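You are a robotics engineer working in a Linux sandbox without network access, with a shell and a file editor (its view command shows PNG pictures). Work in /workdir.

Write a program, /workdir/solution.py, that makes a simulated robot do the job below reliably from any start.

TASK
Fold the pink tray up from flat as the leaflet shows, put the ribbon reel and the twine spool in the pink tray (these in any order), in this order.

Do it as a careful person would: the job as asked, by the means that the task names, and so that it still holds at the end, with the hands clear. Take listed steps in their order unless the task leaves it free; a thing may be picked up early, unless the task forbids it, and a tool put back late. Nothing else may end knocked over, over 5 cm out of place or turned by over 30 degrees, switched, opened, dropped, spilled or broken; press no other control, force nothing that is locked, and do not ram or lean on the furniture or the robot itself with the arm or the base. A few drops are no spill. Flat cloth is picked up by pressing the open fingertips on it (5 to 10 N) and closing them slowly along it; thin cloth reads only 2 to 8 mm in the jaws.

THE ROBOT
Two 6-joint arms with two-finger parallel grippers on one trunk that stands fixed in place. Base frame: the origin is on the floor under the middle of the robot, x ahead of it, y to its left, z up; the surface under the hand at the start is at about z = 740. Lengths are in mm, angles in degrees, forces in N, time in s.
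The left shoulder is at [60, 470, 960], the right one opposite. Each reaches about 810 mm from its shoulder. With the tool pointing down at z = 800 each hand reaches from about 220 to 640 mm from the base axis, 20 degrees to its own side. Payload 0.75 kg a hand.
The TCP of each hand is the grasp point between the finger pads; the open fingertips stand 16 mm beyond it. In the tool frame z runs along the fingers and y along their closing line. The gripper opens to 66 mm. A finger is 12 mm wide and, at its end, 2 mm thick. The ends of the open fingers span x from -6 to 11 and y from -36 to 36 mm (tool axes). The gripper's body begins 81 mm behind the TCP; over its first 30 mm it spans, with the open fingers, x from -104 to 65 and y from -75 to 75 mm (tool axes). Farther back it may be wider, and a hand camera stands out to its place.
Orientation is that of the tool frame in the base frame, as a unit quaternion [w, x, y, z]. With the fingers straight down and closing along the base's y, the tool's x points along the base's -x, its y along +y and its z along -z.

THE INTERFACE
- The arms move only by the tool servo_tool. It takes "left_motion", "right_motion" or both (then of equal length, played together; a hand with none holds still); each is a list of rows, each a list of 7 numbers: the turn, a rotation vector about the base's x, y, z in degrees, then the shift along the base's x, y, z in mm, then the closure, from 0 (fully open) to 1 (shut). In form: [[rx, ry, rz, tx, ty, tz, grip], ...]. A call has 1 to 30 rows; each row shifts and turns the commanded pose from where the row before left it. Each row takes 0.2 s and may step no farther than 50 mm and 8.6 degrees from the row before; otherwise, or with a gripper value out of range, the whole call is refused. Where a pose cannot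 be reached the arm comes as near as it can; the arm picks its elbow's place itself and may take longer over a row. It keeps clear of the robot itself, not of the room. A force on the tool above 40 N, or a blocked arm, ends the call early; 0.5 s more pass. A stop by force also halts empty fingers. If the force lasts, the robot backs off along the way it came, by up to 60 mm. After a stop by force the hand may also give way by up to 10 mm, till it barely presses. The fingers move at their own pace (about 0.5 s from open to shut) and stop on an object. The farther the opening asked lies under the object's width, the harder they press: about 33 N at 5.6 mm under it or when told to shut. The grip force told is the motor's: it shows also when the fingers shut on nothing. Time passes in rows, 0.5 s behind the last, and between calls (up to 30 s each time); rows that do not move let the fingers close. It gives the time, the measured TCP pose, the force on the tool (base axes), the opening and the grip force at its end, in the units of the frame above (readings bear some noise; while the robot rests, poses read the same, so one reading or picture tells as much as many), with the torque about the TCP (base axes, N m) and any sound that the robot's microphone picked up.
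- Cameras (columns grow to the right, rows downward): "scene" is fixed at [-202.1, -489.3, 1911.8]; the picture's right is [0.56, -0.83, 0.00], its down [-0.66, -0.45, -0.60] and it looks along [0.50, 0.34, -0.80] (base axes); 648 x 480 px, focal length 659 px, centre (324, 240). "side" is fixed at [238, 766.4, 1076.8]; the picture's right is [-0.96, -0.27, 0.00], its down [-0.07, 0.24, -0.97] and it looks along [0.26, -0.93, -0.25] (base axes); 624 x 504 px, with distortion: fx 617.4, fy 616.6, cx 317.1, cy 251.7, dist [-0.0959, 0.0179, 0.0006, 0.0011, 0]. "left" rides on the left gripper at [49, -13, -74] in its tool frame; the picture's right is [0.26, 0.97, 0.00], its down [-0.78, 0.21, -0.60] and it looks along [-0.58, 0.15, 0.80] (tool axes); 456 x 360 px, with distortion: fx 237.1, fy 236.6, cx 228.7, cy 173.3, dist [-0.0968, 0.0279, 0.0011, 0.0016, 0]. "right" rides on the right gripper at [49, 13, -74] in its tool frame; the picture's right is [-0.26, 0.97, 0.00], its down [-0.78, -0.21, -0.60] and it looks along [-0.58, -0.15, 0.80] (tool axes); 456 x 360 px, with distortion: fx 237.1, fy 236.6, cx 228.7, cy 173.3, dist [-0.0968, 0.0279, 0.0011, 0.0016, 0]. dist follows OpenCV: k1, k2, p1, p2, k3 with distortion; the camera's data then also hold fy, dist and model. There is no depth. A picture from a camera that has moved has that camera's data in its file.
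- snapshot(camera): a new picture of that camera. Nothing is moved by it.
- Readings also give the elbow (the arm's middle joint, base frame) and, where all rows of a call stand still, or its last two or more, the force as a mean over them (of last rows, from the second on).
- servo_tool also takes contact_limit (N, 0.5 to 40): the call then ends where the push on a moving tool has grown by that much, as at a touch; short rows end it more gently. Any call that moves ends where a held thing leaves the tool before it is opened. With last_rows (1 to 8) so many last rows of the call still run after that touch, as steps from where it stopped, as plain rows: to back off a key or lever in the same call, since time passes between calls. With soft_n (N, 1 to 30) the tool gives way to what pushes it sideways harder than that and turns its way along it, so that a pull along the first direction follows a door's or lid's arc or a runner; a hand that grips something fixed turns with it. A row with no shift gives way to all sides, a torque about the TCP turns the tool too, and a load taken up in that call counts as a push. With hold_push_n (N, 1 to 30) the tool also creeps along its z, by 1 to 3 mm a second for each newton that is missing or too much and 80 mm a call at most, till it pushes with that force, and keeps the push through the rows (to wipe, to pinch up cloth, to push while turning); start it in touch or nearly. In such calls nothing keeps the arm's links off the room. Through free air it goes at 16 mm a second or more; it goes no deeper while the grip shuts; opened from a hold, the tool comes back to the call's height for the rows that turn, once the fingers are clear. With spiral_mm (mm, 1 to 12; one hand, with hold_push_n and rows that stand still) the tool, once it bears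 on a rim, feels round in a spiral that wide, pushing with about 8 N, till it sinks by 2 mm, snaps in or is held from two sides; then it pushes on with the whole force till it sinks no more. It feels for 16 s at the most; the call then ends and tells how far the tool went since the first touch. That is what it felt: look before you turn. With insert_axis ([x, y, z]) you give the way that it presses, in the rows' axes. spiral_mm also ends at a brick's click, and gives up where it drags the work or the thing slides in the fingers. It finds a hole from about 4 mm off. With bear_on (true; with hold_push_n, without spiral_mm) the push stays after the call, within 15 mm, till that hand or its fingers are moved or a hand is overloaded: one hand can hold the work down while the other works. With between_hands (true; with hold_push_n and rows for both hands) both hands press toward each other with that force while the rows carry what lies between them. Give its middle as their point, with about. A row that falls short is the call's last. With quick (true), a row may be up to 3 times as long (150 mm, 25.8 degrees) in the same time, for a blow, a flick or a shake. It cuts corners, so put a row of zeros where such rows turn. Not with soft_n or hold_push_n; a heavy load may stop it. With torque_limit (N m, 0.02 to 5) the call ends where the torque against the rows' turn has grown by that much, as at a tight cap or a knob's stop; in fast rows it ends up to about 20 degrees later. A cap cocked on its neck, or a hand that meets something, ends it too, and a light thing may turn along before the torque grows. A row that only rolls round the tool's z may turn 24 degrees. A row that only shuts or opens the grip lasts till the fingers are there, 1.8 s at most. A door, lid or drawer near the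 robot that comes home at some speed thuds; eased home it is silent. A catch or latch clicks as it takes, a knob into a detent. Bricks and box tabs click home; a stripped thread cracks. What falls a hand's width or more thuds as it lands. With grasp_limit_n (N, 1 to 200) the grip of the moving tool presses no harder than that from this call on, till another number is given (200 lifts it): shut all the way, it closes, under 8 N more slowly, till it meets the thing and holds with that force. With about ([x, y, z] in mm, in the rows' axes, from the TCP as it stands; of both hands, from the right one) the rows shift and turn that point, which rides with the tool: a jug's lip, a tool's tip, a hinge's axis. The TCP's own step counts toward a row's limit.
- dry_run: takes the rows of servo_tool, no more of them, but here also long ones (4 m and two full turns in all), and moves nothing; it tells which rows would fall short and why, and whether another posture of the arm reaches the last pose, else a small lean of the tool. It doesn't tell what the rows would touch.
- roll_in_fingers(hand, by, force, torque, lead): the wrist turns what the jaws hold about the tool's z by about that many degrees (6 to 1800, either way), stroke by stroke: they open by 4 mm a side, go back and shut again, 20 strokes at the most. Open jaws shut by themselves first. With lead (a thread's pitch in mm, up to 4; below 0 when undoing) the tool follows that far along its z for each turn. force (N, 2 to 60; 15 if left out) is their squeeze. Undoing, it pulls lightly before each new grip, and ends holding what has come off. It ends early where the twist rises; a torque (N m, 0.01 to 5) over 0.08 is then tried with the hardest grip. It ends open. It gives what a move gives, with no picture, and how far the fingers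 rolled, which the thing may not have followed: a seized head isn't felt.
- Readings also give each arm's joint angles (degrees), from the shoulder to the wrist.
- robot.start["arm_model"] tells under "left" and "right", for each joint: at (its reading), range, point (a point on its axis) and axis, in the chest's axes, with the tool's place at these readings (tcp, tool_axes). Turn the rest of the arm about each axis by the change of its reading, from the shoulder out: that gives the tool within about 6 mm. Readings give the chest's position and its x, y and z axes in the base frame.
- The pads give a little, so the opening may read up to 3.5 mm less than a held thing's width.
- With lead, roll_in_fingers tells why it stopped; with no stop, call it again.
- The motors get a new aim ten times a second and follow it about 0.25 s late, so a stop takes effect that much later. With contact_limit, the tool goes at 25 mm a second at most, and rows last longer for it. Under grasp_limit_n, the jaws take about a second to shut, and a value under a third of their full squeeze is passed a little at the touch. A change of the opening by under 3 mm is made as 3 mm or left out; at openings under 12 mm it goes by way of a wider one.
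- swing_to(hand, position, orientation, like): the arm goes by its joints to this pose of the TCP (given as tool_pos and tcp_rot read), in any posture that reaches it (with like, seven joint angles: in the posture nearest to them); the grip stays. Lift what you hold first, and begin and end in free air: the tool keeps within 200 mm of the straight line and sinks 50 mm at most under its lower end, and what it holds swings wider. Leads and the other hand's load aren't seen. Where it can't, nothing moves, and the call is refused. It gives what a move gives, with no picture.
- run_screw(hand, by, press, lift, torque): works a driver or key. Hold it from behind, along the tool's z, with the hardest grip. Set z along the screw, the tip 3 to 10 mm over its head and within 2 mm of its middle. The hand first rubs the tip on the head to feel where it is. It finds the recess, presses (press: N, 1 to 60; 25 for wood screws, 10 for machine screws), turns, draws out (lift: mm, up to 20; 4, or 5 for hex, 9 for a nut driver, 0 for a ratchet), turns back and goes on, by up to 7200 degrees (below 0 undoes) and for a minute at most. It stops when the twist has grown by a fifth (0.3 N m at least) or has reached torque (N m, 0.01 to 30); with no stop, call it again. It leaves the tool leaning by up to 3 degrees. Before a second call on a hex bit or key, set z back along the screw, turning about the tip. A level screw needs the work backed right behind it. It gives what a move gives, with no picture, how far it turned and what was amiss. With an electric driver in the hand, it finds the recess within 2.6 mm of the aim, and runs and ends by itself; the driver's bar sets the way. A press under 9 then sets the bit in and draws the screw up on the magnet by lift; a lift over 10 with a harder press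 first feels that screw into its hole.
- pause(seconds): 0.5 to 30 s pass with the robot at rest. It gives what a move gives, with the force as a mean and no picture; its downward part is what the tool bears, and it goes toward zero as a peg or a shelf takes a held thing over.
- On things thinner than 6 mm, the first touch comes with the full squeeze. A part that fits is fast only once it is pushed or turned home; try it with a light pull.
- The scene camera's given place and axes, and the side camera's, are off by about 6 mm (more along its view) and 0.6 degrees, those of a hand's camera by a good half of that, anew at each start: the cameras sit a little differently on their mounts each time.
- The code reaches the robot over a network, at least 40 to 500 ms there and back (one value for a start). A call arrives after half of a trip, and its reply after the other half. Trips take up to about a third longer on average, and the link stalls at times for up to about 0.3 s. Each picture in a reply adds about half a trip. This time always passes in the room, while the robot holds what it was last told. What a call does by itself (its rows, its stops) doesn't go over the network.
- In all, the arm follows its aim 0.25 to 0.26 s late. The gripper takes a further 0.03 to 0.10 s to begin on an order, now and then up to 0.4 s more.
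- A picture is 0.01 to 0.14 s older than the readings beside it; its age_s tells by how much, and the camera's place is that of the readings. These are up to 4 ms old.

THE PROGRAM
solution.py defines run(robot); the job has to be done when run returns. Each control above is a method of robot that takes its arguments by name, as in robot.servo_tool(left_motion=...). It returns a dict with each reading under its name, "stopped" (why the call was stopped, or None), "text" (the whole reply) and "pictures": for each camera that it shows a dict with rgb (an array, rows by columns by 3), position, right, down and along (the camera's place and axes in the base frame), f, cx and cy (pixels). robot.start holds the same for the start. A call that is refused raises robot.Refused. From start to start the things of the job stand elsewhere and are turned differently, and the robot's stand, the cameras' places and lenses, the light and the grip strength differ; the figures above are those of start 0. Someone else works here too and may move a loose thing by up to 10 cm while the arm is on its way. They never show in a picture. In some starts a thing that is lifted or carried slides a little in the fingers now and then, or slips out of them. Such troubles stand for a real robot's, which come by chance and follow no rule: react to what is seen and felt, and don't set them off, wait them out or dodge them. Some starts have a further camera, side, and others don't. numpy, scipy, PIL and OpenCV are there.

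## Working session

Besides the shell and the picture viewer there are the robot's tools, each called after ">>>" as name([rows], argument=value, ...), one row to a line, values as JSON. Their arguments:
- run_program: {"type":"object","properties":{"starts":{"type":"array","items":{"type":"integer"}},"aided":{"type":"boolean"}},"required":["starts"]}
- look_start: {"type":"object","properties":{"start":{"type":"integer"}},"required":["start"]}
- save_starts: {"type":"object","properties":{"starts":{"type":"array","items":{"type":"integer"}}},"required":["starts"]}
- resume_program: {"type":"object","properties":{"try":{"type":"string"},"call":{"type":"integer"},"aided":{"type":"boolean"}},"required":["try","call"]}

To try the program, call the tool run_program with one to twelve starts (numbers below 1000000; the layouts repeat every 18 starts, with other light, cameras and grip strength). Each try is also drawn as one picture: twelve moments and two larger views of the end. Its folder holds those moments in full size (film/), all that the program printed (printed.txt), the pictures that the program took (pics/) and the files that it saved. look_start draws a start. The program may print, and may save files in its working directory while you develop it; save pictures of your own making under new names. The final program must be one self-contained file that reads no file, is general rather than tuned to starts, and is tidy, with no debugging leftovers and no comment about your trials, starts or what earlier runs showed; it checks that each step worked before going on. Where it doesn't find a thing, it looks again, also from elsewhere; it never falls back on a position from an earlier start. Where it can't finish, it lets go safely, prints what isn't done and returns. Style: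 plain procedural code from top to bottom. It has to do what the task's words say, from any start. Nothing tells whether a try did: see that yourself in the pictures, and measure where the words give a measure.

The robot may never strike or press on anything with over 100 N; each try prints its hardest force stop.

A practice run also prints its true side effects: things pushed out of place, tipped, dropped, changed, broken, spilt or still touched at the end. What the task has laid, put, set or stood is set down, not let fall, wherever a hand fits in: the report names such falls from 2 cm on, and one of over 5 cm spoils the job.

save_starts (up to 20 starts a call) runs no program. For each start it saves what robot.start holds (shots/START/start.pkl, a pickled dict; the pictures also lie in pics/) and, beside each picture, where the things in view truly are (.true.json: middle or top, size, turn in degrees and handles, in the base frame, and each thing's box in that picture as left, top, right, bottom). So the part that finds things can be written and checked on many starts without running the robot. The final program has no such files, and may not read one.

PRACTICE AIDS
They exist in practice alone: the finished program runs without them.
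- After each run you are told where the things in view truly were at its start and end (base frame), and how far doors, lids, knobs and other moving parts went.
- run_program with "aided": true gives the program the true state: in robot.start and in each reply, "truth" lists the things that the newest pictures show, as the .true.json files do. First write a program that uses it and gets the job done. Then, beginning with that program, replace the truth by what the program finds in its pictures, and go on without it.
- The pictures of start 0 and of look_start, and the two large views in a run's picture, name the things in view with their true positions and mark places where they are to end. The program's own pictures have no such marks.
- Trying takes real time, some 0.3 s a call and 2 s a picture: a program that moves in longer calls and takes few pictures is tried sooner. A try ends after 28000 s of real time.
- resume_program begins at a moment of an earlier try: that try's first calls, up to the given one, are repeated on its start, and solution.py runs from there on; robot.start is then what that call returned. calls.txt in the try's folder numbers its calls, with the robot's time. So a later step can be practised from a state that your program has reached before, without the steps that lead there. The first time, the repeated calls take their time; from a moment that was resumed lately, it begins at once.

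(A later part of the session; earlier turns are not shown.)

>>> run_program(starts=[199,200,202,206,212,215,198,213,201,203,205,207], aided=false)

```text
start 199: the program ran to its end; ended at 920 s after 478 calls; force stops 0; side effects: none; picture: runs/066_start199/film.png
truly, at the start (base frame, mm): pink tray middle [480.0, -112.0, 741.0], turned -97.0 degrees; ribbon reel middle [473.0, 233.0, 750.0], turned -115.0 degrees; pink tray inside top [484.0, -112.0, 743.0], turned -97.0 degrees; twine spool middle [505.0, -408.0, 755.0], turned 74.0 degrees; pink tray left front ear middle [403.0, 33.0, 741.0], turned to 0.0 degrees (shut 90.0, open 0.0); pink tray right wall top middle [459.0, -280.0, 741.0], turned to 0.0 degrees (shut 90.0, open 0.0); pink tray right inner wall middle [456.0, -312.0, 741.0], turned to 0.0 degrees (shut 90.0, open 0.0); pink tray right outer wall middle [463.0, -248.0, 741.0], turned to 0.0 degrees (shut 90.0, open 0.0); pink tray right front ear middle [370.0, -234.0, 741.0], turned to 0.0 degrees (shut 90.0, open 0.0); pink tray left wall top middle [501.0, 57.0, 741.0], turned to 0.0 degrees (shut 90.0, open 0.0); pink tray left outer wall middle [497.0, 25.0, 741.0], turned to 0.0 degrees (shut 90.0, open 0.0); pink tray right back ear middle [557.0, -257.0, 741.0], turned to 0.0 degrees (shut 90.0, open 0.0); pink tray left inner wall middle [505.0, 88.0, 741.0], turned to 0.0 degrees (shut 90.0, open 0.0); pink tray front wall middle [385.0, -100.0, 741.0], turned to 0.0 degrees (shut 90.0, open 0.0); pink tray back wall middle [575.0, -124.0, 741.0], turned to 0.0 degrees (shut 90.0, open 0.0); pink tray left back ear middle [591.0, 10.0, 741.0], turned to 0.0 degrees (shut 90.0, open 0.0)
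truly, at the end (base frame, mm): pink tray middle [352.0, -7.0, 741.0], turned -90.0 degrees; ribbon reel middle [350.0, 36.0, 753.0], turned -114.0 degrees; pink tray inside top [356.0, -7.0, 743.0], turned -90.0 degrees; twine spool middle [354.0, -47.0, 758.0], turned 73.0 degrees; pink tray right wall top middle [351.0, -112.0, 800.0], turned to 89.9 degrees (shut 90.0, open 0.0); pink tray left wall top middle [353.0, 98.0, 799.0], turned to 90.9 degrees (shut 90.0, open 0.0); pink tray right back ear middle [390.0, -112.0, 771.0], turned to 89.5 degrees (shut 90.0, open 0.0); pink tray right outer wall middle [351.0, -115.0, 771.0], turned to 89.5 degrees (shut 90.0, open 0.0); pink tray left back ear middle [448.0, 111.0, 768.0], turned to -63.2 degrees (shut 90.0, open 0.0); pink tray right inner wall middle [351.0, -108.0, 771.0], turned to 89.4 degrees (shut 90.0, open 0.0); pink tray left outer wall middle [353.0, 102.0, 771.0], turned to 89.5 degrees (shut 90.0, open 0.0); pink tray right front ear middle [315.0, -112.0, 769.0], turned to 89.6 degrees (shut 90.0, open 0.0); pink tray left inner wall middle [353.0, 94.0, 771.0], turned to 88.4 degrees (shut 90.0, open 0.0); pink tray left front ear middle [316.0, 98.0, 769.0], turned to 89.6 degrees (shut 90.0, open 0.0); foam sticker f middle [590.0, -573.0, 754.0], turned -90.0 degrees; pink tray back wall middle [420.0, -7.0, 771.0], turned to 86.8 degrees (shut 90.0, open 0.0)
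truly, parts that move: pink tray left front ear turns from 90 (shut) to 0 (open) degrees: 0 at the start, -53.6 to 153.5 on the way, 89.6 at the end; pink tray right wall top turns from 90 (shut) to 0 (open) degrees: 0 at the start, -0.3 to 99.6 on the way, 89.9 at the end; pink tray right inner wall turns from 90 (shut) to 0 (open) degrees: 0 at the start, 0 to 111.2 on the way, 89.4 at the end; pink tray right outer wall turns from 90 (shut) to 0 (open) degrees: 0 at the start, 0 to 90.5 on the way, 89.5 at the end; pink tray right front ear turns from 90 (shut) to 0 (open) degrees: 0 at the start, -53.6 to 148.5 on the way, 89.6 at the end; pink tray left wall top turns from 90 (shut) to 0 (open) degrees: 0 at the start, -0.3 to 99.2 on the way, 90.9 at the end; pink tray left outer wall turns from 90 (shut) to 0 (open) degrees: 0 at the start, 0 to 90.5 on the way, 89.5 at the end; pink tray right back ear turns from 90 (shut) to 0 (open) degrees: 0 at the start, -60.8 to 148.8 on the way, 89.5 at the end
The tray is folded, and the ribbon reel and the twine spool stand in it.

start 200: the program ran to its end; ended at 881 s after 465 calls; force stops 0; side effects: none; picture: runs/066_start200/film.png
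truly, at the start (base frame, mm): pink tray middle [357.0, 17.0, 741.0], turned 66.0 degrees; ribbon reel middle [393.0, 383.0, 750.0], turned -88.0 degrees; pink tray inside top [354.0, 18.0, 743.0], turned 66.0 degrees; twine spool middle [383.0, -289.0, 755.0], turned 73.0 degrees; pink tray left outer wall middle [301.0, -109.0, 741.0], turned to 0.0 degrees (shut 90.0, open 0.0); pink tray left wall top middle [288.0, -139.0, 741.0], turned to 0.0 degrees (shut 90.0, open 0.0); pink tray left front ear middle [389.0, -145.0, 741.0], turned to 0.0 degrees (shut 90.0, open 0.0); pink tray left inner wall middle [275.0, -168.0, 741.0], turned to 0.0 degrees (shut 90.0, open 0.0); pink tray left back ear middle [216.0, -68.0, 741.0], turned to 0.0 degrees (shut 90.0, open 0.0); pink tray front wall middle [445.0, -22.0, 741.0], turned to 0.0 degrees (shut 90.0, open 0.0); pink tray back wall middle [270.0, 56.0, 741.0], turned to 0.0 degrees (shut 90.0, open 0.0); pink tray right back ear middle [326.0, 178.0, 741.0], turned to 0.0 degrees (shut 90.0, open 0.0); pink tray right outer wall middle [413.0, 142.0, 741.0], turned to 0.0 degrees (shut 90.0, open 0.0); pink tray right wall top middle [427.0, 172.0, 741.0], turned to 0.0 degrees (shut 90.0, open 0.0); pink tray right inner wall middle [440.0, 201.0, 741.0], turned to 0.0 degrees (shut 90.0, open 0.0); pink tray right front ear middle [498.0, 101.0, 741.0], turned to 0.0 degrees (shut 90.0, open 0.0)
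truly, at the end (base frame, mm): pink tray middle [351.0, -14.0, 741.0], turned 89.0 degrees; ribbon reel middle [353.0, 24.0, 753.0], turned -89.0 degrees; pink tray inside top [347.0, -14.0, 743.0], turned 89.0 degrees; twine spool middle [351.0, -57.0, 758.0], turned 72.0 degrees; foam sticker f middle [490.0, -473.0, 754.0], turned -90.0 degrees; pink tray left wall top middle [350.0, -120.0, 799.0], turned to 90.8 degrees (shut 90.0, open 0.0); pink tray right wall top middle [353.0, 91.0, 799.0], turned to 93.3 degrees (shut 90.0, open 0.0); pink tray left outer wall middle [350.0, -123.0, 771.0], turned to 89.5 degrees (shut 90.0, open 0.0); pink tray left front ear middle [387.0, -120.0, 770.0], turned to 89.6 degrees (shut 90.0, open 0.0); pink tray left inner wall middle [350.0, -116.0, 771.0], turned to 88.4 degrees (shut 90.0, open 0.0); pink tray left back ear middle [313.0, -119.0, 770.0], turned to 89.6 degrees (shut 90.0, open 0.0); foam sticker p middle [568.0, -473.0, 754.0], turned -90.0 degrees; red foam heart middle [487.0, -539.0, 754.0], turned -90.0 degrees; pink tray right outer wall middle [353.0, 94.0, 771.0], turned to 89.5 degrees (shut 90.0, open 0.0); pink tray right front ear middle [390.0, 90.0, 770.0], turned to 89.6 degrees (shut 90.0, open 0.0); pink tray right inner wall middle [353.0, 87.0, 771.0], turned to 86.0 degrees (shut 90.0, open 0.0)
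truly, parts that move: pink tray left outer wall turns from 90 (shut) to 0 (open) degrees: 0 at the start, 0 to 90.5 on the way, 89.5 at the end; pink tray left wall top turns from 90 (shut) to 0 (open) degrees: 0 at the start, 0 to 99.9 on the way, 90.8 at the end; pink tray left front ear turns from 90 (shut) to 0 (open) degrees: 0 at the start, -46.3 to 150.6 on the way, 89.6 at the end; pink tray left inner wall turns from 90 (shut) to 0 (open) degrees: 0 at the start, -0.4 to 109.4 on the way, 88.4 at the end; pink tray left back ear turns from 90 (shut) to 0 (open) degrees: 0 at the start, -62 to 135.9 on the way, 89.6 at the end; pink tray front wall turns from 90 (shut) to 0 (open) degrees: 0 at the start, 0 to 151.3 on the way, 89.3 at the end; pink tray back wall turns from 90 (shut) to 0 (open) degrees: 0 at the start, 0 to 155.8 on the way, 89.3 at the end; pink tray right back ear turns from 90 (shut) to 0 (open) degrees: 0 at the start, -62 to 151.2 on the way, 89.6 at the end
The tray is folded, and the ribbon reel and the twine spool stand in it.

start 202: the program ran to its end; ended at 846 s after 442 calls; force stops 0; side effects: none; picture: runs/066_start202/film.png
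truly, at the start (base frame, mm): pink tray middle [318.0, -91.0, 741.0], turned -68.0 degrees; ribbon reel middle [405.0, 260.0, 750.0], turned -64.0 degrees; pink tray inside top [322.0, -90.0, 743.0], turned -68.0 degrees; twine spool middle [386.0, -366.0, 755.0], turned 95.0 degrees; pink tray left back ear middle [355.0, 69.0, 741.0], turned to 0.0 degrees (shut 90.0, open 0.0); pink tray left outer wall middle [267.0, 36.0, 741.0], turned to 0.0 degrees (shut 90.0, open 0.0); pink tray left wall top middle [255.0, 66.0, 741.0], turned to 0.0 degrees (shut 90.0, open 0.0); pink tray left inner wall middle [243.0, 96.0, 741.0], turned to 0.0 degrees (shut 90.0, open 0.0); pink tray back wall middle [407.0, -56.0, 741.0], turned to 0.0 degrees (shut 90.0, open 0.0); pink tray right inner wall middle [393.0, -279.0, 741.0], turned to 0.0 degrees (shut 90.0, open 0.0); pink tray right wall top middle [381.0, -249.0, 741.0], turned to 0.0 degrees (shut 90.0, open 0.0); pink tray left front ear middle [180.0, -2.0, 741.0], turned to 0.0 degrees (shut 90.0, open 0.0); pink tray right outer wall middle [369.0, -219.0, 741.0], turned to 0.0 degrees (shut 90.0, open 0.0); pink tray right back ear middle [456.0, -181.0, 741.0], turned to 0.0 degrees (shut 90.0, open 0.0); pink tray right front ear middle [281.0, -252.0, 741.0], turned to 0.0 degrees (shut 90.0, open 0.0); pink tray front wall middle [229.0, -127.0, 741.0], turned to 0.0 degrees (shut 90.0, open 0.0)
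truly, at the end (base frame, mm): pink tray middle [348.0, -11.0, 741.0], turned -91.0 degrees; ribbon reel middle [351.0, 32.0, 753.0], turned -64.0 degrees; pink tray inside top [352.0, -11.0, 743.0], turned -91.0 degrees; twine spool middle [349.0, -54.0, 758.0], turned 95.0 degrees; pink tray right wall top middle [346.0, -116.0, 799.0], turned to 94.1 degrees (shut 90.0, open 0.0); pink tray left wall top middle [349.0, 94.0, 800.0], turned to 90.3 degrees (shut 90.0, open 0.0); pink tray right outer wall middle [346.0, -119.0, 771.0], turned to 89.5 degrees (shut 90.0, open 0.0); pink tray right back ear middle [382.0, -116.0, 769.0], turned to 89.6 degrees (shut 90.0, open 0.0); pink tray right inner wall middle [346.0, -112.0, 770.0], turned to 85.1 degrees (shut 90.0, open 0.0); pink tray left outer wall middle [349.0, 98.0, 771.0], turned to 89.5 degrees (shut 90.0, open 0.0); pink tray left back ear middle [386.0, 94.0, 769.0], turned to 89.6 degrees (shut 90.0, open 0.0); pink tray right front ear middle [309.0, -115.0, 770.0], turned to 89.6 degrees (shut 90.0, open 0.0); pink tray left inner wall middle [349.0, 91.0, 771.0], turned to 89.0 degrees (shut 90.0, open 0.0); pink tray left front ear middle [312.0, 95.0, 770.0], turned to 89.6 degrees (shut 90.0, open 0.0); foam sticker f middle [490.0, -573.0, 754.0], turned -90.0 degrees; foam sticker p middle [568.0, -573.0, 754.0], turned -90.0 degrees
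truly, parts that move: pink tray left back ear turns from 90 (shut) to 0 (open) degrees: 0 at the start, -53 to 152.9 on the way, 89.6 at the end; pink tray left outer wall turns from 90 (shut) to 0 (open) degrees: 0 at the start, 0 to 90.5 on the way, 89.5 at the end; pink tray left wall top turns from 90 (shut) to 0 (open) degrees: 0 at the start, -0.1 to 99.6 on the way, 90.3 at the end; pink tray left inner wall turns from 90 (shut) to 0 (open) degrees: 0 at the start, 0 to 110.5 on the way, 89 at the end; pink tray back wall turns from 90 (shut) to 0 (open) degrees: 0 at the start, 0 to 153.1 on the way, 90.6 at the end; pink tray right inner wall turns from 90 (shut) to 0 (open) degrees: 0 at the start, 0 to 100.4 on the way, 85.1 at the end; pink tray right wall top turns from 90 (shut) to 0 (open) degrees: 0 at the start, 0 to 99.8 on the way, 94.1 at the end; pink tray left front ear turns from 90 (shut) to 0 (open) degrees: 0 at the start, -53.4 to 151.2 on the way, 89.6 at the end
The tray is folded, and the ribbon reel and the twine spool stand in it.

start 206: the program ran to its end; ended at 907 s after 467 calls; force stops 0; side effects: none; picture: runs/066_start206/film.png
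truly, at the start (base frame, mm): pink tray middle [429.0, -105.0, 741.0], turned -60.0 degrees; ribbon reel middle [548.0, 305.0, 750.0], turned -75.0 degrees; pink tray inside top [432.0, -103.0, 743.0], turned -60.0 degrees; twine spool middle [587.0, -405.0, 755.0], turned 121.0 degrees; pink tray left back ear middle [444.0, 58.0, 741.0], turned to 0.0 degrees (shut 90.0, open 0.0); pink tray left inner wall middle [329.0, 70.0, 741.0], turned to 0.0 degrees (shut 90.0, open 0.0); pink tray left wall top middle [344.0, 42.0, 741.0], turned to 0.0 degrees (shut 90.0, open 0.0); pink tray left outer wall middle [360.0, 14.0, 741.0], turned to 0.0 degrees (shut 90.0, open 0.0); pink tray left front ear middle [280.0, -35.0, 741.0], turned to 0.0 degrees (shut 90.0, open 0.0); pink tray back wall middle [512.0, -58.0, 741.0], turned to 0.0 degrees (shut 90.0, open 0.0); pink tray front wall middle [346.0, -153.0, 741.0], turned to 0.0 degrees (shut 90.0, open 0.0); pink tray right back ear middle [577.0, -175.0, 741.0], turned to 0.0 degrees (shut 90.0, open 0.0); card tray leaflet middle [739.0, -100.0, 873.0], turned -100.0 degrees; foam sticker o middle [640.0, -705.0, 754.0], turned -90.0 degrees; pink tray right outer wall middle [497.0, -225.0, 741.0], turned to 0.0 degrees (shut 90.0, open 0.0); red foam heart middle [637.0, -639.0, 754.0], turned -90.0 degrees
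truly, at the end (base frame, mm): pink tray middle [351.0, -17.0, 741.0], turned -90.0 degrees; ribbon reel middle [352.0, 24.0, 753.0], turned -74.0 degrees; pink tray inside top [355.0, -17.0, 743.0], turned -90.0 degrees; twine spool middle [350.0, -61.0, 758.0], turned 122.0 degrees; pink tray right wall top middle [350.0, -122.0, 799.0], turned to 90.8 degrees (shut 90.0, open 0.0); pink tray right outer wall middle [350.0, -125.0, 771.0], turned to 89.5 degrees (shut 90.0, open 0.0); pink tray right back ear middle [386.0, -122.0, 769.0], turned to 89.6 degrees (shut 90.0, open 0.0); pink tray left wall top middle [351.0, 88.0, 799.0], turned to 90.8 degrees (shut 90.0, open 0.0); pink tray right inner wall middle [350.0, -118.0, 771.0], turned to 88.5 degrees (shut 90.0, open 0.0); pink tray right front ear middle [313.0, -122.0, 770.0], turned to 89.6 degrees (shut 90.0, open 0.0); pink tray left outer wall middle [351.0, 92.0, 771.0], turned to 89.5 degrees (shut 90.0, open 0.0); pink tray left back ear middle [388.0, 88.0, 769.0], turned to 89.6 degrees (shut 90.0, open 0.0); pink tray left inner wall middle [351.0, 84.0, 771.0], turned to 88.5 degrees (shut 90.0, open 0.0); pink tray left front ear middle [314.0, 88.0, 770.0], turned to 89.6 degrees (shut 90.0, open 0.0); pink tray back wall middle [417.0, -17.0, 771.0], turned to 90.2 degrees (shut 90.0, open 0.0); pink tray front wall middle [284.0, -16.0, 771.0], turned to 89.4 degrees (shut 90.0, open 0.0)
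truly, parts that move: pink tray left back ear turns from 90 (shut) to 0 (open) degrees: 0 at the start, -43.6 to 152.8 on the way, 89.6 at the end; pink tray left inner wall turns from 90 (shut) to 0 (open) degrees: 0 at the start, 0 to 111.8 on the way, 88.5 at the end; pink tray left wall top turns from 90 (shut) to 0 (open) degrees: 0 at the start, -0.2 to 99.8 on the way, 90.8 at the end; pink tray left outer wall turns from 90 (shut) to 0 (open) degrees: 0 at the start, 0 to 90.5 on the way, 89.5 at the end; pink tray left front ear turns from 90 (shut) to 0 (open) degrees: 0 at the start, -56.3 to 149.7 on the way, 89.6 at the end; pink tray back wall turns from 90 (shut) to 0 (open) degrees: 0 at the start, 0 to 150.6 on the way, 90.2 at the end; pink tray front wall turns from 90 (shut) to 0 (open) degrees: 0 at the start, 0 to 154.1 on the way, 89.4 at the end; pink tray right back ear turns from 90 (shut) to 0 (open) degrees: 0 at the start, -43.6 to 150.7 on the way, 89.6 at the end
Trying to fold the right end: the end sprang open
The tray is folded, and the ribbon reel and the twine spool stand in it.

start 212: the program ran to its end; ended at 888 s after 448 calls; force stops 0; side effects: none; picture: runs/066_start212/film.png
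truly, at the start (base frame, mm): pink tray middle [319.0, -85.0, 741.0], turned -74.0 degrees; ribbon reel middle [376.0, 326.0, 750.0], turned -106.0 degrees; pink tray inside top [323.0, -84.0, 743.0], turned -74.0 degrees; twine spool middle [388.0, -372.0, 755.0], turned 83.0 degrees; pink tray right inner wall middle [375.0, -279.0, 741.0], turned to 0.0 degrees (shut 90.0, open 0.0); pink tray right back ear middle [447.0, -188.0, 741.0], turned to 0.0 degrees (shut 90.0, open 0.0); pink tray right wall top middle [366.0, -248.0, 741.0], turned to 0.0 degrees (shut 90.0, open 0.0); pink tray right outer wall middle [357.0, -217.0, 741.0], turned to 0.0 degrees (shut 90.0, open 0.0); pink tray right front ear middle [266.0, -240.0, 741.0], turned to 0.0 degrees (shut 90.0, open 0.0); pink tray left wall top middle [272.0, 79.0, 741.0], turned to 0.0 degrees (shut 90.0, open 0.0); pink tray left inner wall middle [263.0, 109.0, 741.0], turned to 0.0 degrees (shut 90.0, open 0.0); pink tray left outer wall middle [281.0, 47.0, 741.0], turned to 0.0 degrees (shut 90.0, open 0.0); pink tray back wall middle [411.0, -58.0, 741.0], turned to 0.0 degrees (shut 90.0, open 0.0); foam sticker f middle [490.0, -523.0, 754.0], turned -90.0 degrees; pink tray left back ear middle [372.0, 71.0, 741.0], turned to 0.0 degrees (shut 90.0, open 0.0); pink tray left front ear middle [191.0, 19.0, 741.0], turned to 0.0 degrees (shut 90.0, open 0.0)
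truly, at the end (base frame, mm): pink tray middle [353.0, -11.0, 741.0], turned -89.0 degrees; ribbon reel middle [353.0, 28.0, 753.0], turned -105.0 degrees; pink tray inside top [357.0, -11.0, 743.0], turned -89.0 degrees; twine spool middle [358.0, -53.0, 758.0], turned 83.0 degrees; pink tray right wall top middle [355.0, -116.0, 800.0], turned to 90.2 degrees (shut 90.0, open 0.0); foam sticker f middle [490.0, -523.0, 754.0], turned -90.0 degrees; pink tray right outer wall middle [355.0, -119.0, 771.0], turned to 89.5 degrees (shut 90.0, open 0.0); pink tray right back ear middle [392.0, -115.0, 769.0], turned to 89.6 degrees (shut 90.0, open 0.0); pink tray left wall top middle [352.0, 94.0, 799.0], turned to 91.1 degrees (shut 90.0, open 0.0); pink tray right inner wall middle [355.0, -112.0, 771.0], turned to 89.1 degrees (shut 90.0, open 0.0); pink tray right front ear middle [318.0, -116.0, 770.0], turned to 89.6 degrees (shut 90.0, open 0.0); pink tray left outer wall middle [352.0, 98.0, 771.0], turned to 89.5 degrees (shut 90.0, open 0.0); pink tray left back ear middle [389.0, 95.0, 769.0], turned to 89.6 degrees (shut 90.0, open 0.0); pink tray left inner wall middle [352.0, 91.0, 771.0], turned to 88.2 degrees (shut 90.0, open 0.0); pink tray left front ear middle [315.0, 94.0, 770.0], turned to 89.6 degrees (shut 90.0, open 0.0); foam sticker p middle [568.0, -523.0, 754.0], turned -90.0 degrees
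truly, parts that move: pink tray right inner wall turns from 90 (shut) to 0 (open) degrees: 0 at the start, 0 to 99.3 on the way, 89.1 at the end; pink tray right back ear turns from 90 (shut) to 0 (open) degrees: 0 at the start, -39.4 to 150.1 on the way, 89.6 at the end; pink tray right wall top turns from 90 (shut) to 0 (open) degrees: 0 at the start, -0.2 to 100 on the way, 90.2 at the end; pink tray right outer wall turns from 90 (shut) to 0 (open) degrees: 0 at the start, 0 to 90.5 on the way, 89.5 at the end; pink tray right front ear turns from 90 (shut) to 0 (open) degrees: 0 at the start, -48.6 to 148.3 on the way, 89.6 at the end; pink tray left wall top turns from 90 (shut) to 0 (open) degrees: 0 at the start, -0.2 to 99.9 on the way, 91.1 at the end; pink tray left inner wall turns from 90 (shut) to 0 (open) degrees: 0 at the start, 0 to 110.1 on the way, 88.2 at the end; pink tray left outer wall turns from 90 (shut) to 0 (open) degrees: 0 at the start, 0 to 90.5 on the way, 89.5 at the end
The tray is folded, and the ribbon reel and the twine spool stand in it.

start 215: the program ran to its end; ended at 894 s after 448 calls; force stops 0; side effects: none; picture: runs/066_start215/film.png
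truly, at the start (base frame, mm): pink tray middle [384.0, -17.0, 741.0], turned -70.0 degrees; ribbon reel middle [462.0, 222.0, 750.0], turned -104.0 degrees; pink tray inside top [387.0, -16.0, 743.0], turned -70.0 degrees; twine spool middle [535.0, -433.0, 755.0], turned 68.0 degrees; pink tray right front ear middle [340.0, -175.0, 741.0], turned to 0.0 degrees (shut 90.0, open 0.0); pink tray left front ear middle [250.0, 79.0, 741.0], turned to 0.0 degrees (shut 90.0, open 0.0); pink tray left outer wall middle [338.0, 113.0, 741.0], turned to 0.0 degrees (shut 90.0, open 0.0); pink tray left wall top middle [327.0, 143.0, 741.0], turned to 0.0 degrees (shut 90.0, open 0.0); pink tray left inner wall middle [316.0, 173.0, 741.0], turned to 0.0 degrees (shut 90.0, open 0.0); pink tray right outer wall middle [430.0, -147.0, 741.0], turned to 0.0 degrees (shut 90.0, open 0.0); pink tray front wall middle [294.0, -49.0, 741.0], turned to 0.0 degrees (shut 90.0, open 0.0); pink tray right wall top middle [440.0, -177.0, 741.0], turned to 0.0 degrees (shut 90.0, open 0.0); pink tray right inner wall middle [451.0, -207.0, 741.0], turned to 0.0 degrees (shut 90.0, open 0.0); pink tray left back ear middle [428.0, 141.0, 741.0], turned to 0.0 degrees (shut 90.0, open 0.0); pink tray right back ear middle [518.0, -112.0, 741.0], turned to 0.0 degrees (shut 90.0, open 0.0); pink tray back wall middle [474.0, 15.0, 741.0], turned to 0.0 degrees (shut 90.0, open 0.0)
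truly, at the end (base frame, mm): pink tray middle [349.0, -6.0, 741.0], turned -90.0 degrees; ribbon reel middle [350.0, 36.0, 753.0], turned -104.0 degrees; pink tray inside top [353.0, -6.0, 743.0], turned -90.0 degrees; twine spool middle [350.0, -50.0, 758.0], turned 68.0 degrees; pink tray right wall top middle [349.0, -112.0, 800.0], turned to 90.0 degrees (shut 90.0, open 0.0); pink tray left wall top middle [350.0, 99.0, 799.0], turned to 91.1 degrees (shut 90.0, open 0.0); pink tray right outer wall middle [349.0, -115.0, 771.0], turned to 89.5 degrees (shut 90.0, open 0.0); pink tray right back ear middle [385.0, -112.0, 769.0], turned to 89.6 degrees (shut 90.0, open 0.0); pink tray right inner wall middle [349.0, -108.0, 771.0], turned to 89.3 degrees (shut 90.0, open 0.0); pink tray right front ear middle [312.0, -111.0, 769.0], turned to 89.6 degrees (shut 90.0, open 0.0); pink tray left outer wall middle [350.0, 102.0, 771.0], turned to 89.5 degrees (shut 90.0, open 0.0); pink tray left back ear middle [386.0, 99.0, 769.0], turned to 89.6 degrees (shut 90.0, open 0.0); pink tray left inner wall middle [350.0, 95.0, 771.0], turned to 88.2 degrees (shut 90.0, open 0.0); pink tray left front ear middle [313.0, 99.0, 769.0], turned to 89.6 degrees (shut 90.0, open 0.0); foam sticker f middle [590.0, -573.0, 754.0], turned -90.0 degrees; pink tray back wall middle [416.0, -7.0, 771.0], turned to 90.6 degrees (shut 90.0, open 0.0)
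truly, parts that move: pink tray right front ear turns from 90 (shut) to 0 (open) degrees: 0 at the start, -46.6 to 150.3 on the way, 89.6 at the end; pink tray left front ear turns from 90 (shut) to 0 (open) degrees: 0 at the start, -46.6 to 149.6 on the way, 89.6 at the end; pink tray left outer wall turns from 90 (shut) to 0 (open) degrees: 0 at the start, 0 to 90.5 on the way, 89.5 at the end; pink tray left wall top turns from 90 (shut) to 0 (open) degrees: 0 at the start, -0.2 to 99.6 on the way, 91.1 at the end; pink tray left inner wall turns from 90 (shut) to 0 (open) degrees: 0 at the start, 0 to 101.9 on the way, 88.2 at the end; pink tray right outer wall turns from 90 (shut) to 0 (open) degrees: 0 at the start, 0 to 90.5 on the way, 89.5 at the end; pink tray front wall turns from 90 (shut) to 0 (open) degrees: 0 at the start, 0 to 151.3 on the way, 89.8 at the end; pink tray right wall top turns from 90 (shut) to 0 (open) degrees: 0 at the start, 0 to 99.7 on the way, 90 at the end
The tray is folded, and the ribbon reel and the twine spool stand in it.

start 198: the program ran to its end; ended at 880 s after 461 calls; force stops 0; side effects: none; picture: runs/066_start198/film.png
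truly, at the start (base frame, mm): pink tray middle [458.0, -121.0, 741.0], turned 73.0 degrees; ribbon reel middle [494.0, 240.0, 750.0], turned -106.0 degrees; pink tray inside top [454.0, -120.0, 743.0], turned 73.0 degrees; twine spool middle [503.0, -481.0, 755.0], turned 95.0 degrees; pink tray right back ear middle [408.0, 35.0, 741.0], turned to 0.0 degrees (shut 90.0, open 0.0); pink tray back wall middle [366.0, -93.0, 741.0], turned to 0.0 degrees (shut 90.0, open 0.0); pink tray right outer wall middle [499.0, 10.0, 741.0], turned to 0.0 degrees (shut 90.0, open 0.0); pink tray right wall top middle [509.0, 41.0, 741.0], turned to 0.0 degrees (shut 90.0, open 0.0); pink tray right inner wall middle [518.0, 71.0, 741.0], turned to 0.0 degrees (shut 90.0, open 0.0); pink tray left back ear middle [327.0, -222.0, 741.0], turned to 0.0 degrees (shut 90.0, open 0.0); pink tray left wall top middle [407.0, -283.0, 741.0], turned to 0.0 degrees (shut 90.0, open 0.0); pink tray left inner wall middle [397.0, -314.0, 741.0], turned to 0.0 degrees (shut 90.0, open 0.0); pink tray left outer wall middle [416.0, -253.0, 741.0], turned to 0.0 degrees (shut 90.0, open 0.0); pink tray right front ear middle [588.0, -21.0, 741.0], turned to 0.0 degrees (shut 90.0, open 0.0); pink tray front wall middle [549.0, -150.0, 741.0], turned to 0.0 degrees (shut 90.0, open 0.0); pink tray left front ear middle [507.0, -278.0, 741.0], turned to 0.0 degrees (shut 90.0, open 0.0)
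truly, at the end (base frame, mm): pink tray middle [350.0, -5.0, 741.0], turned 91.0 degrees; ribbon reel middle [353.0, 37.0, 753.0], turned -105.0 degrees; pink tray inside top [346.0, -5.0, 743.0], turned 91.0 degrees; twine spool middle [350.0, -45.0, 758.0], turned 95.0 degrees; pink tray left wall top middle [352.0, -110.0, 799.0], turned to 93.0 degrees (shut 90.0, open 0.0); pink tray right wall top middle [349.0, 100.0, 800.0], turned to 89.9 degrees (shut 90.0, open 0.0); pink tray left outer wall middle [352.0, -113.0, 771.0], turned to 89.5 degrees (shut 90.0, open 0.0); pink tray left front ear middle [389.0, -109.0, 769.0], turned to 89.6 degrees (shut 90.0, open 0.0); pink tray left inner wall middle [352.0, -106.0, 771.0], turned to 86.3 degrees (shut 90.0, open 0.0); pink tray right outer wall middle [349.0, 104.0, 771.0], turned to 89.5 degrees (shut 90.0, open 0.0); pink tray right front ear middle [385.0, 101.0, 769.0], turned to 89.6 degrees (shut 90.0, open 0.0); pink tray left back ear middle [316.0, -111.0, 769.0], turned to 89.6 degrees (shut 90.0, open 0.0); pink tray right inner wall middle [349.0, 97.0, 771.0], turned to 89.4 degrees (shut 90.0, open 0.0); pink tray right back ear middle [312.0, 100.0, 769.0], turned to 89.6 degrees (shut 90.0, open 0.0); pink tray front wall middle [417.0, -4.0, 771.0], turned to 90.6 degrees (shut 90.0, open 0.0); pink tray back wall middle [284.0, -6.0, 771.0], turned to 90.6 degrees (shut 90.0, open 0.0)
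truly, parts that move: pink tray right back ear turns from 90 (shut) to 0 (open) degrees: 0 at the start, -58.4 to 150.7 on the way, 89.6 at the end; pink tray back wall turns from 90 (shut) to 0 (open) degrees: 0 at the start, 0 to 154.7 on the way, 90.6 at the end; pink tray right outer wall turns from 90 (shut) to 0 (open) degrees: 0 at the start, 0 to 90.5 on the way, 89.5 at the end; pink tray right wall top turns from 90 (shut) to 0 (open) degrees: 0 at the start, -0.2 to 89.9 on the way, 89.9 at the end; pink tray right inner wall turns from 90 (shut) to 0 (open) degrees: 0 at the start, 0 to 110.8 on the way, 89.4 at the end; pink tray left back ear turns from 90 (shut) to 0 (open) degrees: 0 at the start, -58.4 to 146.9 on the way, 89.6 at the end; pink tray left wall top turns from 90 (shut) to 0 (open) degrees: 0 at the start, 0 to 100.2 on the way, 93 at the end; pink tray left inner wall turns from 90 (shut) to 0 (open) degrees: 0 at the start, -0.1 to 99.6 on the way, 86.3 at the end
The tray is folded, and the ribbon reel and the twine spool stand in it.

start 213: the program ran to its end; ended at 978 s after 479 calls; force stops 0; side effects: none; picture: runs/066_start213/film.png
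truly, at the start (base frame, mm): pink tray middle [458.0, 30.0, 741.0], turned 84.0 degrees; ribbon reel middle [488.0, 401.0, 750.0], turned -63.0 degrees; pink tray inside top [454.0, 30.0, 743.0], turned 84.0 degrees; twine spool middle [502.0, -284.0, 755.0], turned 68.0 degrees; pink tray right back ear middle [379.0, 174.0, 741.0], turned to 0.0 degrees (shut 90.0, open 0.0); pink tray right inner wall middle [480.0, 230.0, 741.0], turned to 0.0 degrees (shut 90.0, open 0.0); pink tray right wall top middle [477.0, 199.0, 741.0], turned to 0.0 degrees (shut 90.0, open 0.0); pink tray right outer wall middle [473.0, 166.0, 741.0], turned to 0.0 degrees (shut 90.0, open 0.0); pink tray right front ear middle [567.0, 153.0, 741.0], turned to 0.0 degrees (shut 90.0, open 0.0); pink tray back wall middle [363.0, 41.0, 741.0], turned to 0.0 degrees (shut 90.0, open 0.0); pink tray front wall middle [553.0, 19.0, 741.0], turned to 0.0 degrees (shut 90.0, open 0.0); card tray leaflet middle [753.0, 111.0, 873.0], turned -92.0 degrees; pink tray left back ear middle [349.0, -93.0, 741.0], turned to 0.0 degrees (shut 90.0, open 0.0); foam sticker o middle [590.0, -555.0, 754.0], turned -90.0 degrees; pink tray left outer wall middle [442.0, -107.0, 741.0], turned to 0.0 degrees (shut 90.0, open 0.0); red foam heart middle [587.0, -489.0, 754.0], turned -90.0 degrees
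truly, at the end (base frame, mm): pink tray middle [355.0, -13.0, 741.0], turned 89.0 degrees; ribbon reel middle [356.0, 27.0, 753.0], turned -64.0 degrees; pink tray inside top [351.0, -13.0, 743.0], turned 89.0 degrees; twine spool middle [356.0, -53.0, 758.0], turned 67.0 degrees; pink tray left wall top middle [353.0, -118.0, 799.0], turned to 90.6 degrees (shut 90.0, open 0.0); pink tray right wall top middle [357.0, 92.0, 799.0], turned to 94.5 degrees (shut 90.0, open 0.0); pink tray left outer wall middle [353.0, -122.0, 771.0], turned to 89.5 degrees (shut 90.0, open 0.0); pink tray left front ear middle [389.0, -119.0, 769.0], turned to 89.6 degrees (shut 90.0, open 0.0); foam sticker f middle [590.0, -423.0, 754.0], turned -90.0 degrees; pink tray left inner wall middle [353.0, -115.0, 771.0], turned to 88.7 degrees (shut 90.0, open 0.0); pink tray left back ear middle [316.0, -118.0, 770.0], turned to 89.6 degrees (shut 90.0, open 0.0); pink tray right outer wall middle [357.0, 95.0, 771.0], turned to 89.5 degrees (shut 90.0, open 0.0); pink tray right front ear middle [393.0, 91.0, 769.0], turned to 89.6 degrees (shut 90.0, open 0.0); pink tray right inner wall middle [357.0, 88.0, 770.0], turned to 84.8 degrees (shut 90.0, open 0.0); pink tray right back ear middle [320.0, 93.0, 770.0], turned to 89.6 degrees (shut 90.0, open 0.0); red foam heart middle [587.0, -489.0, 754.0], turned -90.0 degrees
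truly, parts that move: pink tray right back ear turns from 90 (shut) to 0 (open) degrees: 0 at the start, -58.3 to 149.7 on the way, 89.6 at the end; pink tray right inner wall turns from 90 (shut) to 0 (open) degrees: 0 at the start, 0 to 100 on the way, 84.8 at the end; pink tray right wall top turns from 90 (shut) to 0 (open) degrees: 0 at the start, -0.3 to 99.5 on the way, 94.5 at the end; pink tray right outer wall turns from 90 (shut) to 0 (open) degrees: 0 at the start, 0 to 90.5 on the way, 89.5 at the end; pink tray right front ear turns from 90 (shut) to 0 (open) degrees: 0 at the start, -50.3 to 153.1 on the way, 89.6 at the end; pink tray back wall turns from 90 (shut) to 0 (open) degrees: 0 at the start, 0 to 154.7 on the way, 89.5 at the end; pink tray front wall turns from 90 (shut) to 0 (open) degrees: 0 at the start, 0 to 152.4 on the way, 90.6 at the end; pink tray left back ear turns from 90 (shut) to 0 (open) degrees: 0 at the start, -58.3 to 146.8 on the way, 89.6 at the end
Trying to fold the far wall: the tray was not made out
The tray is folded, and the ribbon reel and the twine spool stand in it.

start 201: the program ran to its end; ended at 1028 s after 467 calls; force stops 0; side effects: none; picture: runs/066_start201/film.png
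truly, at the start (base frame, mm): pink tray middle [402.0, -27.0, 742.0], turned -69.0 degrees; ribbon reel middle [446.0, 265.0, 750.0], turned -77.0 degrees; pink tray inside top [406.0, -26.0, 743.0], turned -69.0 degrees; twine spool middle [444.0, -412.0, 755.0], turned 85.0 degrees; pink tray left wall top middle [341.0, 131.0, 741.0], turned to 0.0 degrees (shut 90.0, open 0.0); pink tray left outer wall middle [352.0, 101.0, 742.0], turned to -0.0 degrees (shut 90.0, open 0.0); pink tray left inner wall middle [329.0, 161.0, 741.0], turned to 0.0 degrees (shut 90.0, open 0.0); pink tray left front ear middle [265.0, 65.0, 741.0], turned to -0.0 degrees (shut 90.0, open 0.0); pink tray left back ear middle [441.0, 132.0, 742.0], turned to 0.0 degrees (shut 90.0, open 0.0); pink tray right front ear middle [362.0, -187.0, 742.0], turned to 0.0 degrees (shut 90.0, open 0.0); pink tray front wall middle [313.0, -62.0, 742.0], turned to -0.0 degrees (shut 90.0, open 0.0); pink tray back wall middle [491.0, 7.0, 742.0], turned to -0.0 degrees (shut 90.0, open 0.0); pink tray right outer wall middle [451.0, -156.0, 742.0], turned to -0.0 degrees (shut 90.0, open 0.0); pink tray right wall top middle [463.0, -186.0, 741.0], turned to 0.0 degrees (shut 90.0, open 0.0); pink tray right inner wall middle [474.0, -215.0, 741.0], turned to 0.0 degrees (shut 90.0, open 0.0); pink tray right back ear middle [538.0, -119.0, 741.0], turned to -0.0 degrees (shut 90.0, open 0.0)
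truly, at the end (base frame, mm): pink tray middle [356.0, -13.0, 741.0], turned -89.0 degrees; ribbon reel middle [356.0, 30.0, 753.0], turned -76.0 degrees; pink tray inside top [360.0, -13.0, 743.0], turned -89.0 degrees; twine spool middle [358.0, -53.0, 758.0], turned 86.0 degrees; pink tray right wall top middle [357.0, -118.0, 799.0], turned to 90.8 degrees (shut 90.0, open 0.0); pink tray right outer wall middle [357.0, -121.0, 771.0], turned to 89.5 degrees (shut 90.0, open 0.0); pink tray left wall top middle [355.0, 92.0, 799.0], turned to 90.7 degrees (shut 90.0, open 0.0); pink tray right back ear middle [393.0, -118.0, 769.0], turned to 89.6 degrees (shut 90.0, open 0.0); pink tray right inner wall middle [357.0, -114.0, 771.0], turned to 88.5 degrees (shut 90.0, open 0.0); pink tray right front ear middle [320.0, -118.0, 769.0], turned to 89.6 degrees (shut 90.0, open 0.0); pink tray left outer wall middle [354.0, 96.0, 771.0], turned to 89.5 degrees (shut 90.0, open 0.0); pink tray left back ear middle [391.0, 93.0, 769.0], turned to 89.6 degrees (shut 90.0, open 0.0); pink tray left inner wall middle [355.0, 89.0, 771.0], turned to 88.6 degrees (shut 90.0, open 0.0); pink tray left front ear middle [318.0, 92.0, 769.0], turned to 89.6 degrees (shut 90.0, open 0.0); foam sticker f middle [540.0, -573.0, 754.0], turned -90.0 degrees; card tray leaflet middle [660.0, -119.0, 873.0], turned -99.0 degrees
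truly, parts that move: pink tray left wall top turns from 90 (shut) to 0 (open) degrees: 0 at the start, -0.3 to 99.9 on the way, 90.7 at the end; pink tray left outer wall turns from 90 (shut) to 0 (open) degrees: -0 at the start, -0 to 90.5 on the way, 89.5 at the end; pink tray left inner wall turns from 90 (shut) to 0 (open) degrees: 0 at the start, 0 to 111.1 on the way, 88.6 at the end; pink tray left front ear turns from 90 (shut) to 0 (open) degrees: -0 at the start, -60.6 to 150.2 on the way, 89.6 at the end; pink tray left back ear turns from 90 (shut) to 0 (open) degrees: 0 at the start, -42.1 to 152.4 on the way, 89.6 at the end; pink tray right front ear turns from 90 (shut) to 0 (open) degrees: 0 at the start, -60.6 to 146.1 on the way, 89.6 at the end; pink tray front wall turns from 90 (shut) to 0 (open) degrees: -0 at the start, -0 to 155.4 on the way, 89.7 at the end; pink tray back wall turns from 90 (shut) to 0 (open) degrees: -0 at the start, -0 to 150.2 on the way, 90 at the end
The tray is folded, and the ribbon reel and the twine spool stand in it.

start 203: the program ran to its end; ended at 866 s after 459 calls; force stops 0; side effects: none; picture: runs/066_start203/film.png
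truly, at the start (base frame, mm): pink tray middle [410.0, -66.0, 741.0], turned -125.0 degrees; ribbon reel middle [476.0, 237.0, 750.0], turned -100.0 degrees; pink tray inside top [413.0, -69.0, 743.0], turned -125.0 degrees; twine spool middle [511.0, -417.0, 755.0], turned 107.0 degrees; pink tray right back ear middle [411.0, -231.0, 741.0], turned to 0.0 degrees (shut 90.0, open 0.0); pink tray right outer wall middle [332.0, -179.0, 741.0], turned to 0.0 degrees (shut 90.0, open 0.0); pink tray right wall top middle [313.0, -206.0, 741.0], turned to 0.0 degrees (shut 90.0, open 0.0); pink tray right inner wall middle [295.0, -232.0, 741.0], turned to 0.0 degrees (shut 90.0, open 0.0); pink tray back wall middle [489.0, -121.0, 741.0], turned to 0.0 degrees (shut 90.0, open 0.0); pink tray right front ear middle [256.0, -123.0, 741.0], turned to 0.0 degrees (shut 90.0, open 0.0); pink tray front wall middle [331.0, -12.0, 741.0], turned to 0.0 degrees (shut 90.0, open 0.0); pink tray left front ear middle [409.0, 98.0, 741.0], turned to 0.0 degrees (shut 90.0, open 0.0); pink tray left back ear middle [564.0, -9.0, 741.0], turned to 0.0 degrees (shut 90.0, open 0.0); pink tray left outer wall middle [488.0, 47.0, 741.0], turned to 0.0 degrees (shut 90.0, open 0.0); pink tray left wall top middle [507.0, 73.0, 741.0], turned to 0.0 degrees (shut 90.0, open 0.0); pink tray left inner wall middle [525.0, 100.0, 741.0], turned to 0.0 degrees (shut 90.0, open 0.0)
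truly, at the end (base frame, mm): pink tray middle [351.0, -9.0, 741.0], turned -90.0 degrees; ribbon reel middle [354.0, 31.0, 753.0], turned -99.0 degrees; pink tray inside top [355.0, -9.0, 743.0], turned -90.0 degrees; twine spool middle [353.0, -54.0, 758.0], turned 107.0 degrees; pink tray right wall top middle [352.0, -115.0, 799.0], turned to 92.7 degrees (shut 90.0, open 0.0); pink tray left wall top middle [351.0, 96.0, 799.0], turned to 91.2 degrees (shut 90.0, open 0.0); pink tray right outer wall middle [352.0, -118.0, 771.0], turned to 89.5 degrees (shut 90.0, open 0.0); pink tray right back ear middle [389.0, -114.0, 769.0], turned to 89.6 degrees (shut 90.0, open 0.0); pink tray right inner wall middle [352.0, -111.0, 771.0], turned to 86.6 degrees (shut 90.0, open 0.0); pink tray right front ear middle [315.0, -115.0, 770.0], turned to 89.6 degrees (shut 90.0, open 0.0); pink tray left outer wall middle [351.0, 99.0, 771.0], turned to 89.5 degrees (shut 90.0, open 0.0); pink tray left back ear middle [387.0, 96.0, 769.0], turned to 89.6 degrees (shut 90.0, open 0.0); pink tray left inner wall middle [351.0, 92.0, 771.0], turned to 88.1 degrees (shut 90.0, open 0.0); pink tray left front ear middle [314.0, 95.0, 770.0], turned to 89.6 degrees (shut 90.0, open 0.0); foam sticker f middle [590.0, -573.0, 754.0], turned -90.0 degrees; pink tray back wall middle [418.0, -9.0, 771.0], turned to 89.8 degrees (shut 90.0, open 0.0)
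truly, parts that move: pink tray right back ear turns from 90 (shut) to 0 (open) degrees: 0 at the start, -52.6 to 148.3 on the way, 89.6 at the end; pink tray right outer wall turns from 90 (shut) to 0 (open) degrees: 0 at the start, 0 to 90.5 on the way, 89.5 at the end; pink tray right wall top turns from 90 (shut) to 0 (open) degrees: 0 at the start, -0.3 to 99.9 on the way, 92.7 at the end; pink tray right inner wall turns from 90 (shut) to 0 (open) degrees: 0 at the start, 0 to 110.9 on the way, 86.6 at the end; pink tray back wall turns from 90 (shut) to 0 (open) degrees: 0 at the start, 0 to 153 on the way, 89.8 at the end; pink tray right front ear turns from 90 (shut) to 0 (open) degrees: 0 at the start, -66.7 to 147.3 on the way, 89.6 at the end; pink tray front wall turns from 90 (shut) to 0 (open) degrees: 0 at the start, 0 to 157.3 on the way, 89.4 at the end; pink tray left front ear turns from 90 (shut) to 0 (open) degrees: 0 at the start, -66.7 to 150.8 on the way, 89.6 at the end
The tray is folded, and the ribbon reel and the twine spool stand in it.

start 205: the program ran to its end; ended at 914 s after 456 calls; force stops 0; side effects: none; picture: runs/066_start205/film.png
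truly, at the start (base frame, mm): pink tray middle [421.0, -36.0, 741.0], turned -113.0 degrees; ribbon reel middle [538.0, 351.0, 750.0], turned -59.0 degrees; pink tray inside top [425.0, -38.0, 743.0], turned -113.0 degrees; twine spool middle [472.0, -345.0, 755.0], turned 74.0 degrees; pink tray right wall top middle [355.0, -193.0, 741.0], turned to 0.0 degrees (shut 90.0, open 0.0); pink tray right inner wall middle [342.0, -222.0, 741.0], turned to 0.0 degrees (shut 90.0, open 0.0); pink tray right outer wall middle [367.0, -163.0, 741.0], turned to 0.0 degrees (shut 90.0, open 0.0); pink tray left front ear middle [387.0, 124.0, 741.0], turned to 0.0 degrees (shut 90.0, open 0.0); pink tray right back ear middle [455.0, -197.0, 741.0], turned to 0.0 degrees (shut 90.0, open 0.0); pink tray right front ear middle [282.0, -124.0, 741.0], turned to 0.0 degrees (shut 90.0, open 0.0); pink tray left wall top middle [487.0, 120.0, 741.0], turned to 0.0 degrees (shut 90.0, open 0.0); pink tray left inner wall middle [500.0, 149.0, 741.0], turned to 0.0 degrees (shut 90.0, open 0.0); pink tray left outer wall middle [475.0, 90.0, 741.0], turned to 0.0 degrees (shut 90.0, open 0.0); pink tray front wall middle [333.0, 1.0, 741.0], turned to 0.0 degrees (shut 90.0, open 0.0); pink tray back wall middle [509.0, -74.0, 741.0], turned to 0.0 degrees (shut 90.0, open 0.0); pink tray left back ear middle [560.0, 51.0, 741.0], turned to 0.0 degrees (shut 90.0, open 0.0)
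truly, at the end (base frame, mm): pink tray middle [353.0, -8.0, 741.0], turned -89.0 degrees; ribbon reel middle [351.0, 34.0, 753.0], turned -60.0 degrees; pink tray inside top [357.0, -8.0, 743.0], turned -89.0 degrees; twine spool middle [355.0, -49.0, 758.0], turned 73.0 degrees; pink tray right wall top middle [354.0, -113.0, 800.0], turned to 90.0 degrees (shut 90.0, open 0.0); pink tray left wall top middle [352.0, 97.0, 799.0], turned to 91.0 degrees (shut 90.0, open 0.0); pink tray right outer wall middle [354.0, -116.0, 771.0], turned to 89.5 degrees (shut 90.0, open 0.0); pink tray right back ear middle [390.0, -113.0, 769.0], turned to 89.6 degrees (shut 90.0, open 0.0); pink tray right inner wall middle [354.0, -109.0, 771.0], turned to 89.3 degrees (shut 90.0, open 0.0); pink tray right front ear middle [317.0, -113.0, 769.0], turned to 89.6 degrees (shut 90.0, open 0.0); pink tray left outer wall middle [352.0, 101.0, 771.0], turned to 89.5 degrees (shut 90.0, open 0.0); pink tray left back ear middle [388.0, 98.0, 769.0], turned to 89.6 degrees (shut 90.0, open 0.0); pink tray left inner wall middle [352.0, 94.0, 771.0], turned to 88.3 degrees (shut 90.0, open 0.0); pink tray left front ear middle [315.0, 97.0, 769.0], turned to 89.6 degrees (shut 90.0, open 0.0); foam sticker f middle [590.0, -523.0, 754.0], turned -90.0 degrees; pink tray back wall middle [419.0, -7.0, 771.0], turned to 90.6 degrees (shut 90.0, open 0.0)
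truly, parts that move: pink tray right wall top turns from 90 (shut) to 0 (open) degrees: 0 at the start, 0 to 99.7 on the way, 90 at the end; pink tray right inner wall turns from 90 (shut) to 0 (open) degrees: 0 at the start, -0.1 to 110.3 on the way, 89.3 at the end; pink tray right outer wall turns from 90 (shut) to 0 (open) degrees: 0 at the start, 0 to 90.5 on the way, 89.5 at the end; pink tray left front ear turns from 90 (shut) to 0 (open) degrees: 0 at the start, -58.4 to 151.7 on the way, 89.6 at the end; pink tray right back ear turns from 90 (shut) to 0 (open) degrees: 0 at the start, -45.8 to 150.5 on the way, 89.6 at the end; pink tray right front ear turns from 90 (shut) to 0 (open) degrees: 0 at the start, -58.4 to 148 on the way, 89.6 at the end; pink tray left wall top turns from 90 (shut) to 0 (open) degrees: 0 at the start, -0.2 to 99.7 on the way, 91 at the end; pink tray left inner wall turns from 90 (shut) to 0 (open) degrees: 0 at the start, 0 to 109.6 on the way, 88.3 at the end
The tray is folded, and the ribbon reel and the twine spool stand in it.

start 207: the program ran to its end; ended at 1337 s after 470 calls; force stops 0; side effects: none; picture: runs/066_start207/film.png
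truly, at the start (base frame, mm): pink tray middle [352.0, 71.0, 741.0], turned -97.0 degrees; ribbon reel middle [463.0, 372.0, 750.0], turned -128.0 degrees; pink tray inside top [356.0, 70.0, 743.0], turned -97.0 degrees; twine spool middle [458.0, -329.0, 755.0], turned 75.0 degrees; pink tray left inner wall middle [378.0, 271.0, 741.0], turned to 0.0 degrees (shut 90.0, open 0.0); pink tray left wall top middle [374.0, 239.0, 741.0], turned to 0.0 degrees (shut 90.0, open 0.0); pink tray left back ear middle [463.0, 192.0, 741.0], turned to 0.0 degrees (shut 90.0, open 0.0); pink tray left outer wall middle [370.0, 207.0, 741.0], turned to 0.0 degrees (shut 90.0, open 0.0); pink tray left front ear middle [276.0, 217.0, 741.0], turned to 0.0 degrees (shut 90.0, open 0.0); pink tray right front ear middle [241.0, -50.0, 741.0], turned to 0.0 degrees (shut 90.0, open 0.0); pink tray right outer wall middle [334.0, -65.0, 741.0], turned to 0.0 degrees (shut 90.0, open 0.0); pink tray right wall top middle [330.0, -97.0, 741.0], turned to 0.0 degrees (shut 90.0, open 0.0); pink tray right inner wall middle [326.0, -129.0, 741.0], turned to 0.0 degrees (shut 90.0, open 0.0); pink tray back wall middle [447.0, 59.0, 741.0], turned to 0.0 degrees (shut 90.0, open 0.0); pink tray front wall middle [257.0, 83.0, 741.0], turned to 0.0 degrees (shut 90.0, open 0.0); pink tray right back ear middle [428.0, -75.0, 741.0], turned to 0.0 degrees (shut 90.0, open 0.0)
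truly, at the end (base frame, mm): pink tray middle [343.0, -2.0, 741.0], turned -89.0 degrees; ribbon reel middle [463.0, 372.0, 750.0], turned -128.0 degrees; pink tray inside top [347.0, -2.0, 743.0], turned -89.0 degrees; twine spool middle [458.0, -329.0, 755.0], turned 75.0 degrees; pink tray right inner wall middle [346.0, -204.0, 742.0], turned to 0.0 degrees (shut 90.0, open 0.0); pink tray left inner wall middle [339.0, 199.0, 742.0], turned to 0.1 degrees (shut 90.0, open 0.0); pink tray right wall top middle [346.0, -172.0, 742.0], turned to 0.2 degrees (shut 90.0, open 0.0); foam sticker f middle [540.0, -473.0, 754.0], turned -90.0 degrees; pink tray left wall top middle [339.0, 168.0, 742.0], turned to 0.1 degrees (shut 90.0, open 0.0); pink tray left back ear middle [422.0, 133.0, 766.0], turned to -16.9 degrees (shut 90.0, open 0.0); pink tray right back ear middle [390.0, -99.0, 776.0], turned to 103.5 degrees (shut 90.0, open 0.0); pink tray right outer wall middle [345.0, -140.0, 741.0], turned to -0.0 degrees (shut 90.0, open 0.0); pink tray left outer wall middle [340.0, 135.0, 742.0], turned to 0.0 degrees (shut 90.0, open 0.0); pink tray right front ear middle [305.0, -109.0, 772.0], turned to 87.1 degrees (shut 90.0, open 0.0); pink tray left front ear middle [255.0, 126.0, 767.0], turned to -31.8 degrees (shut 90.0, open 0.0); foam sticker p middle [618.0, -473.0, 754.0], turned -90.0 degrees
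truly, parts that move: pink tray left inner wall turns from 90 (shut) to 0 (open) degrees: 0 at the start, 0 to 0.2 on the way, 0.1 at the end; pink tray left wall top turns from 90 (shut) to 0 (open) degrees: 0 at the start, -0.2 to 0.2 on the way, 0.1 at the end; pink tray left back ear turns from 90 (shut) to 0 (open) degrees: 0 at the start, -39.9 to 0 on the way, -16.9 at the end; pink tray left outer wall turns from 90 (shut) to 0 (open) degrees: 0 at the start, 0 to 0.1 on the way, 0 at the end; pink tray left front ear turns from 90 (shut) to 0 (open) degrees: 0 at the start, -58 to 0 on the way, -31.8 at the end; pink tray right front ear turns from 90 (shut) to 0 (open) degrees: 0 at the start, -58 to 146.5 on the way, 87.1 at the end; pink tray right outer wall turns from 90 (shut) to 0 (open) degrees: 0 at the start, 0 to 0.1 on the way, -0 at the end; pink tray right wall top turns from 90 (shut) to 0 (open) degrees: 0 at the start, 0 to 0.2 on the way, 0.2 at the end
Trying to fold the right ears: an ear did not stay in
Trying to fold the right ears: an ear did not stay in
Trying to fold the right ears: an ear did not stay in
Trying to fold the right ears: an ear did not stay in
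Not done: fold the right ears; fold the left ears; fold the left end; fold the right end; put the ribbon reel in the tray; put the twine spool in the tray; see the ribbon reel still in the tray
```

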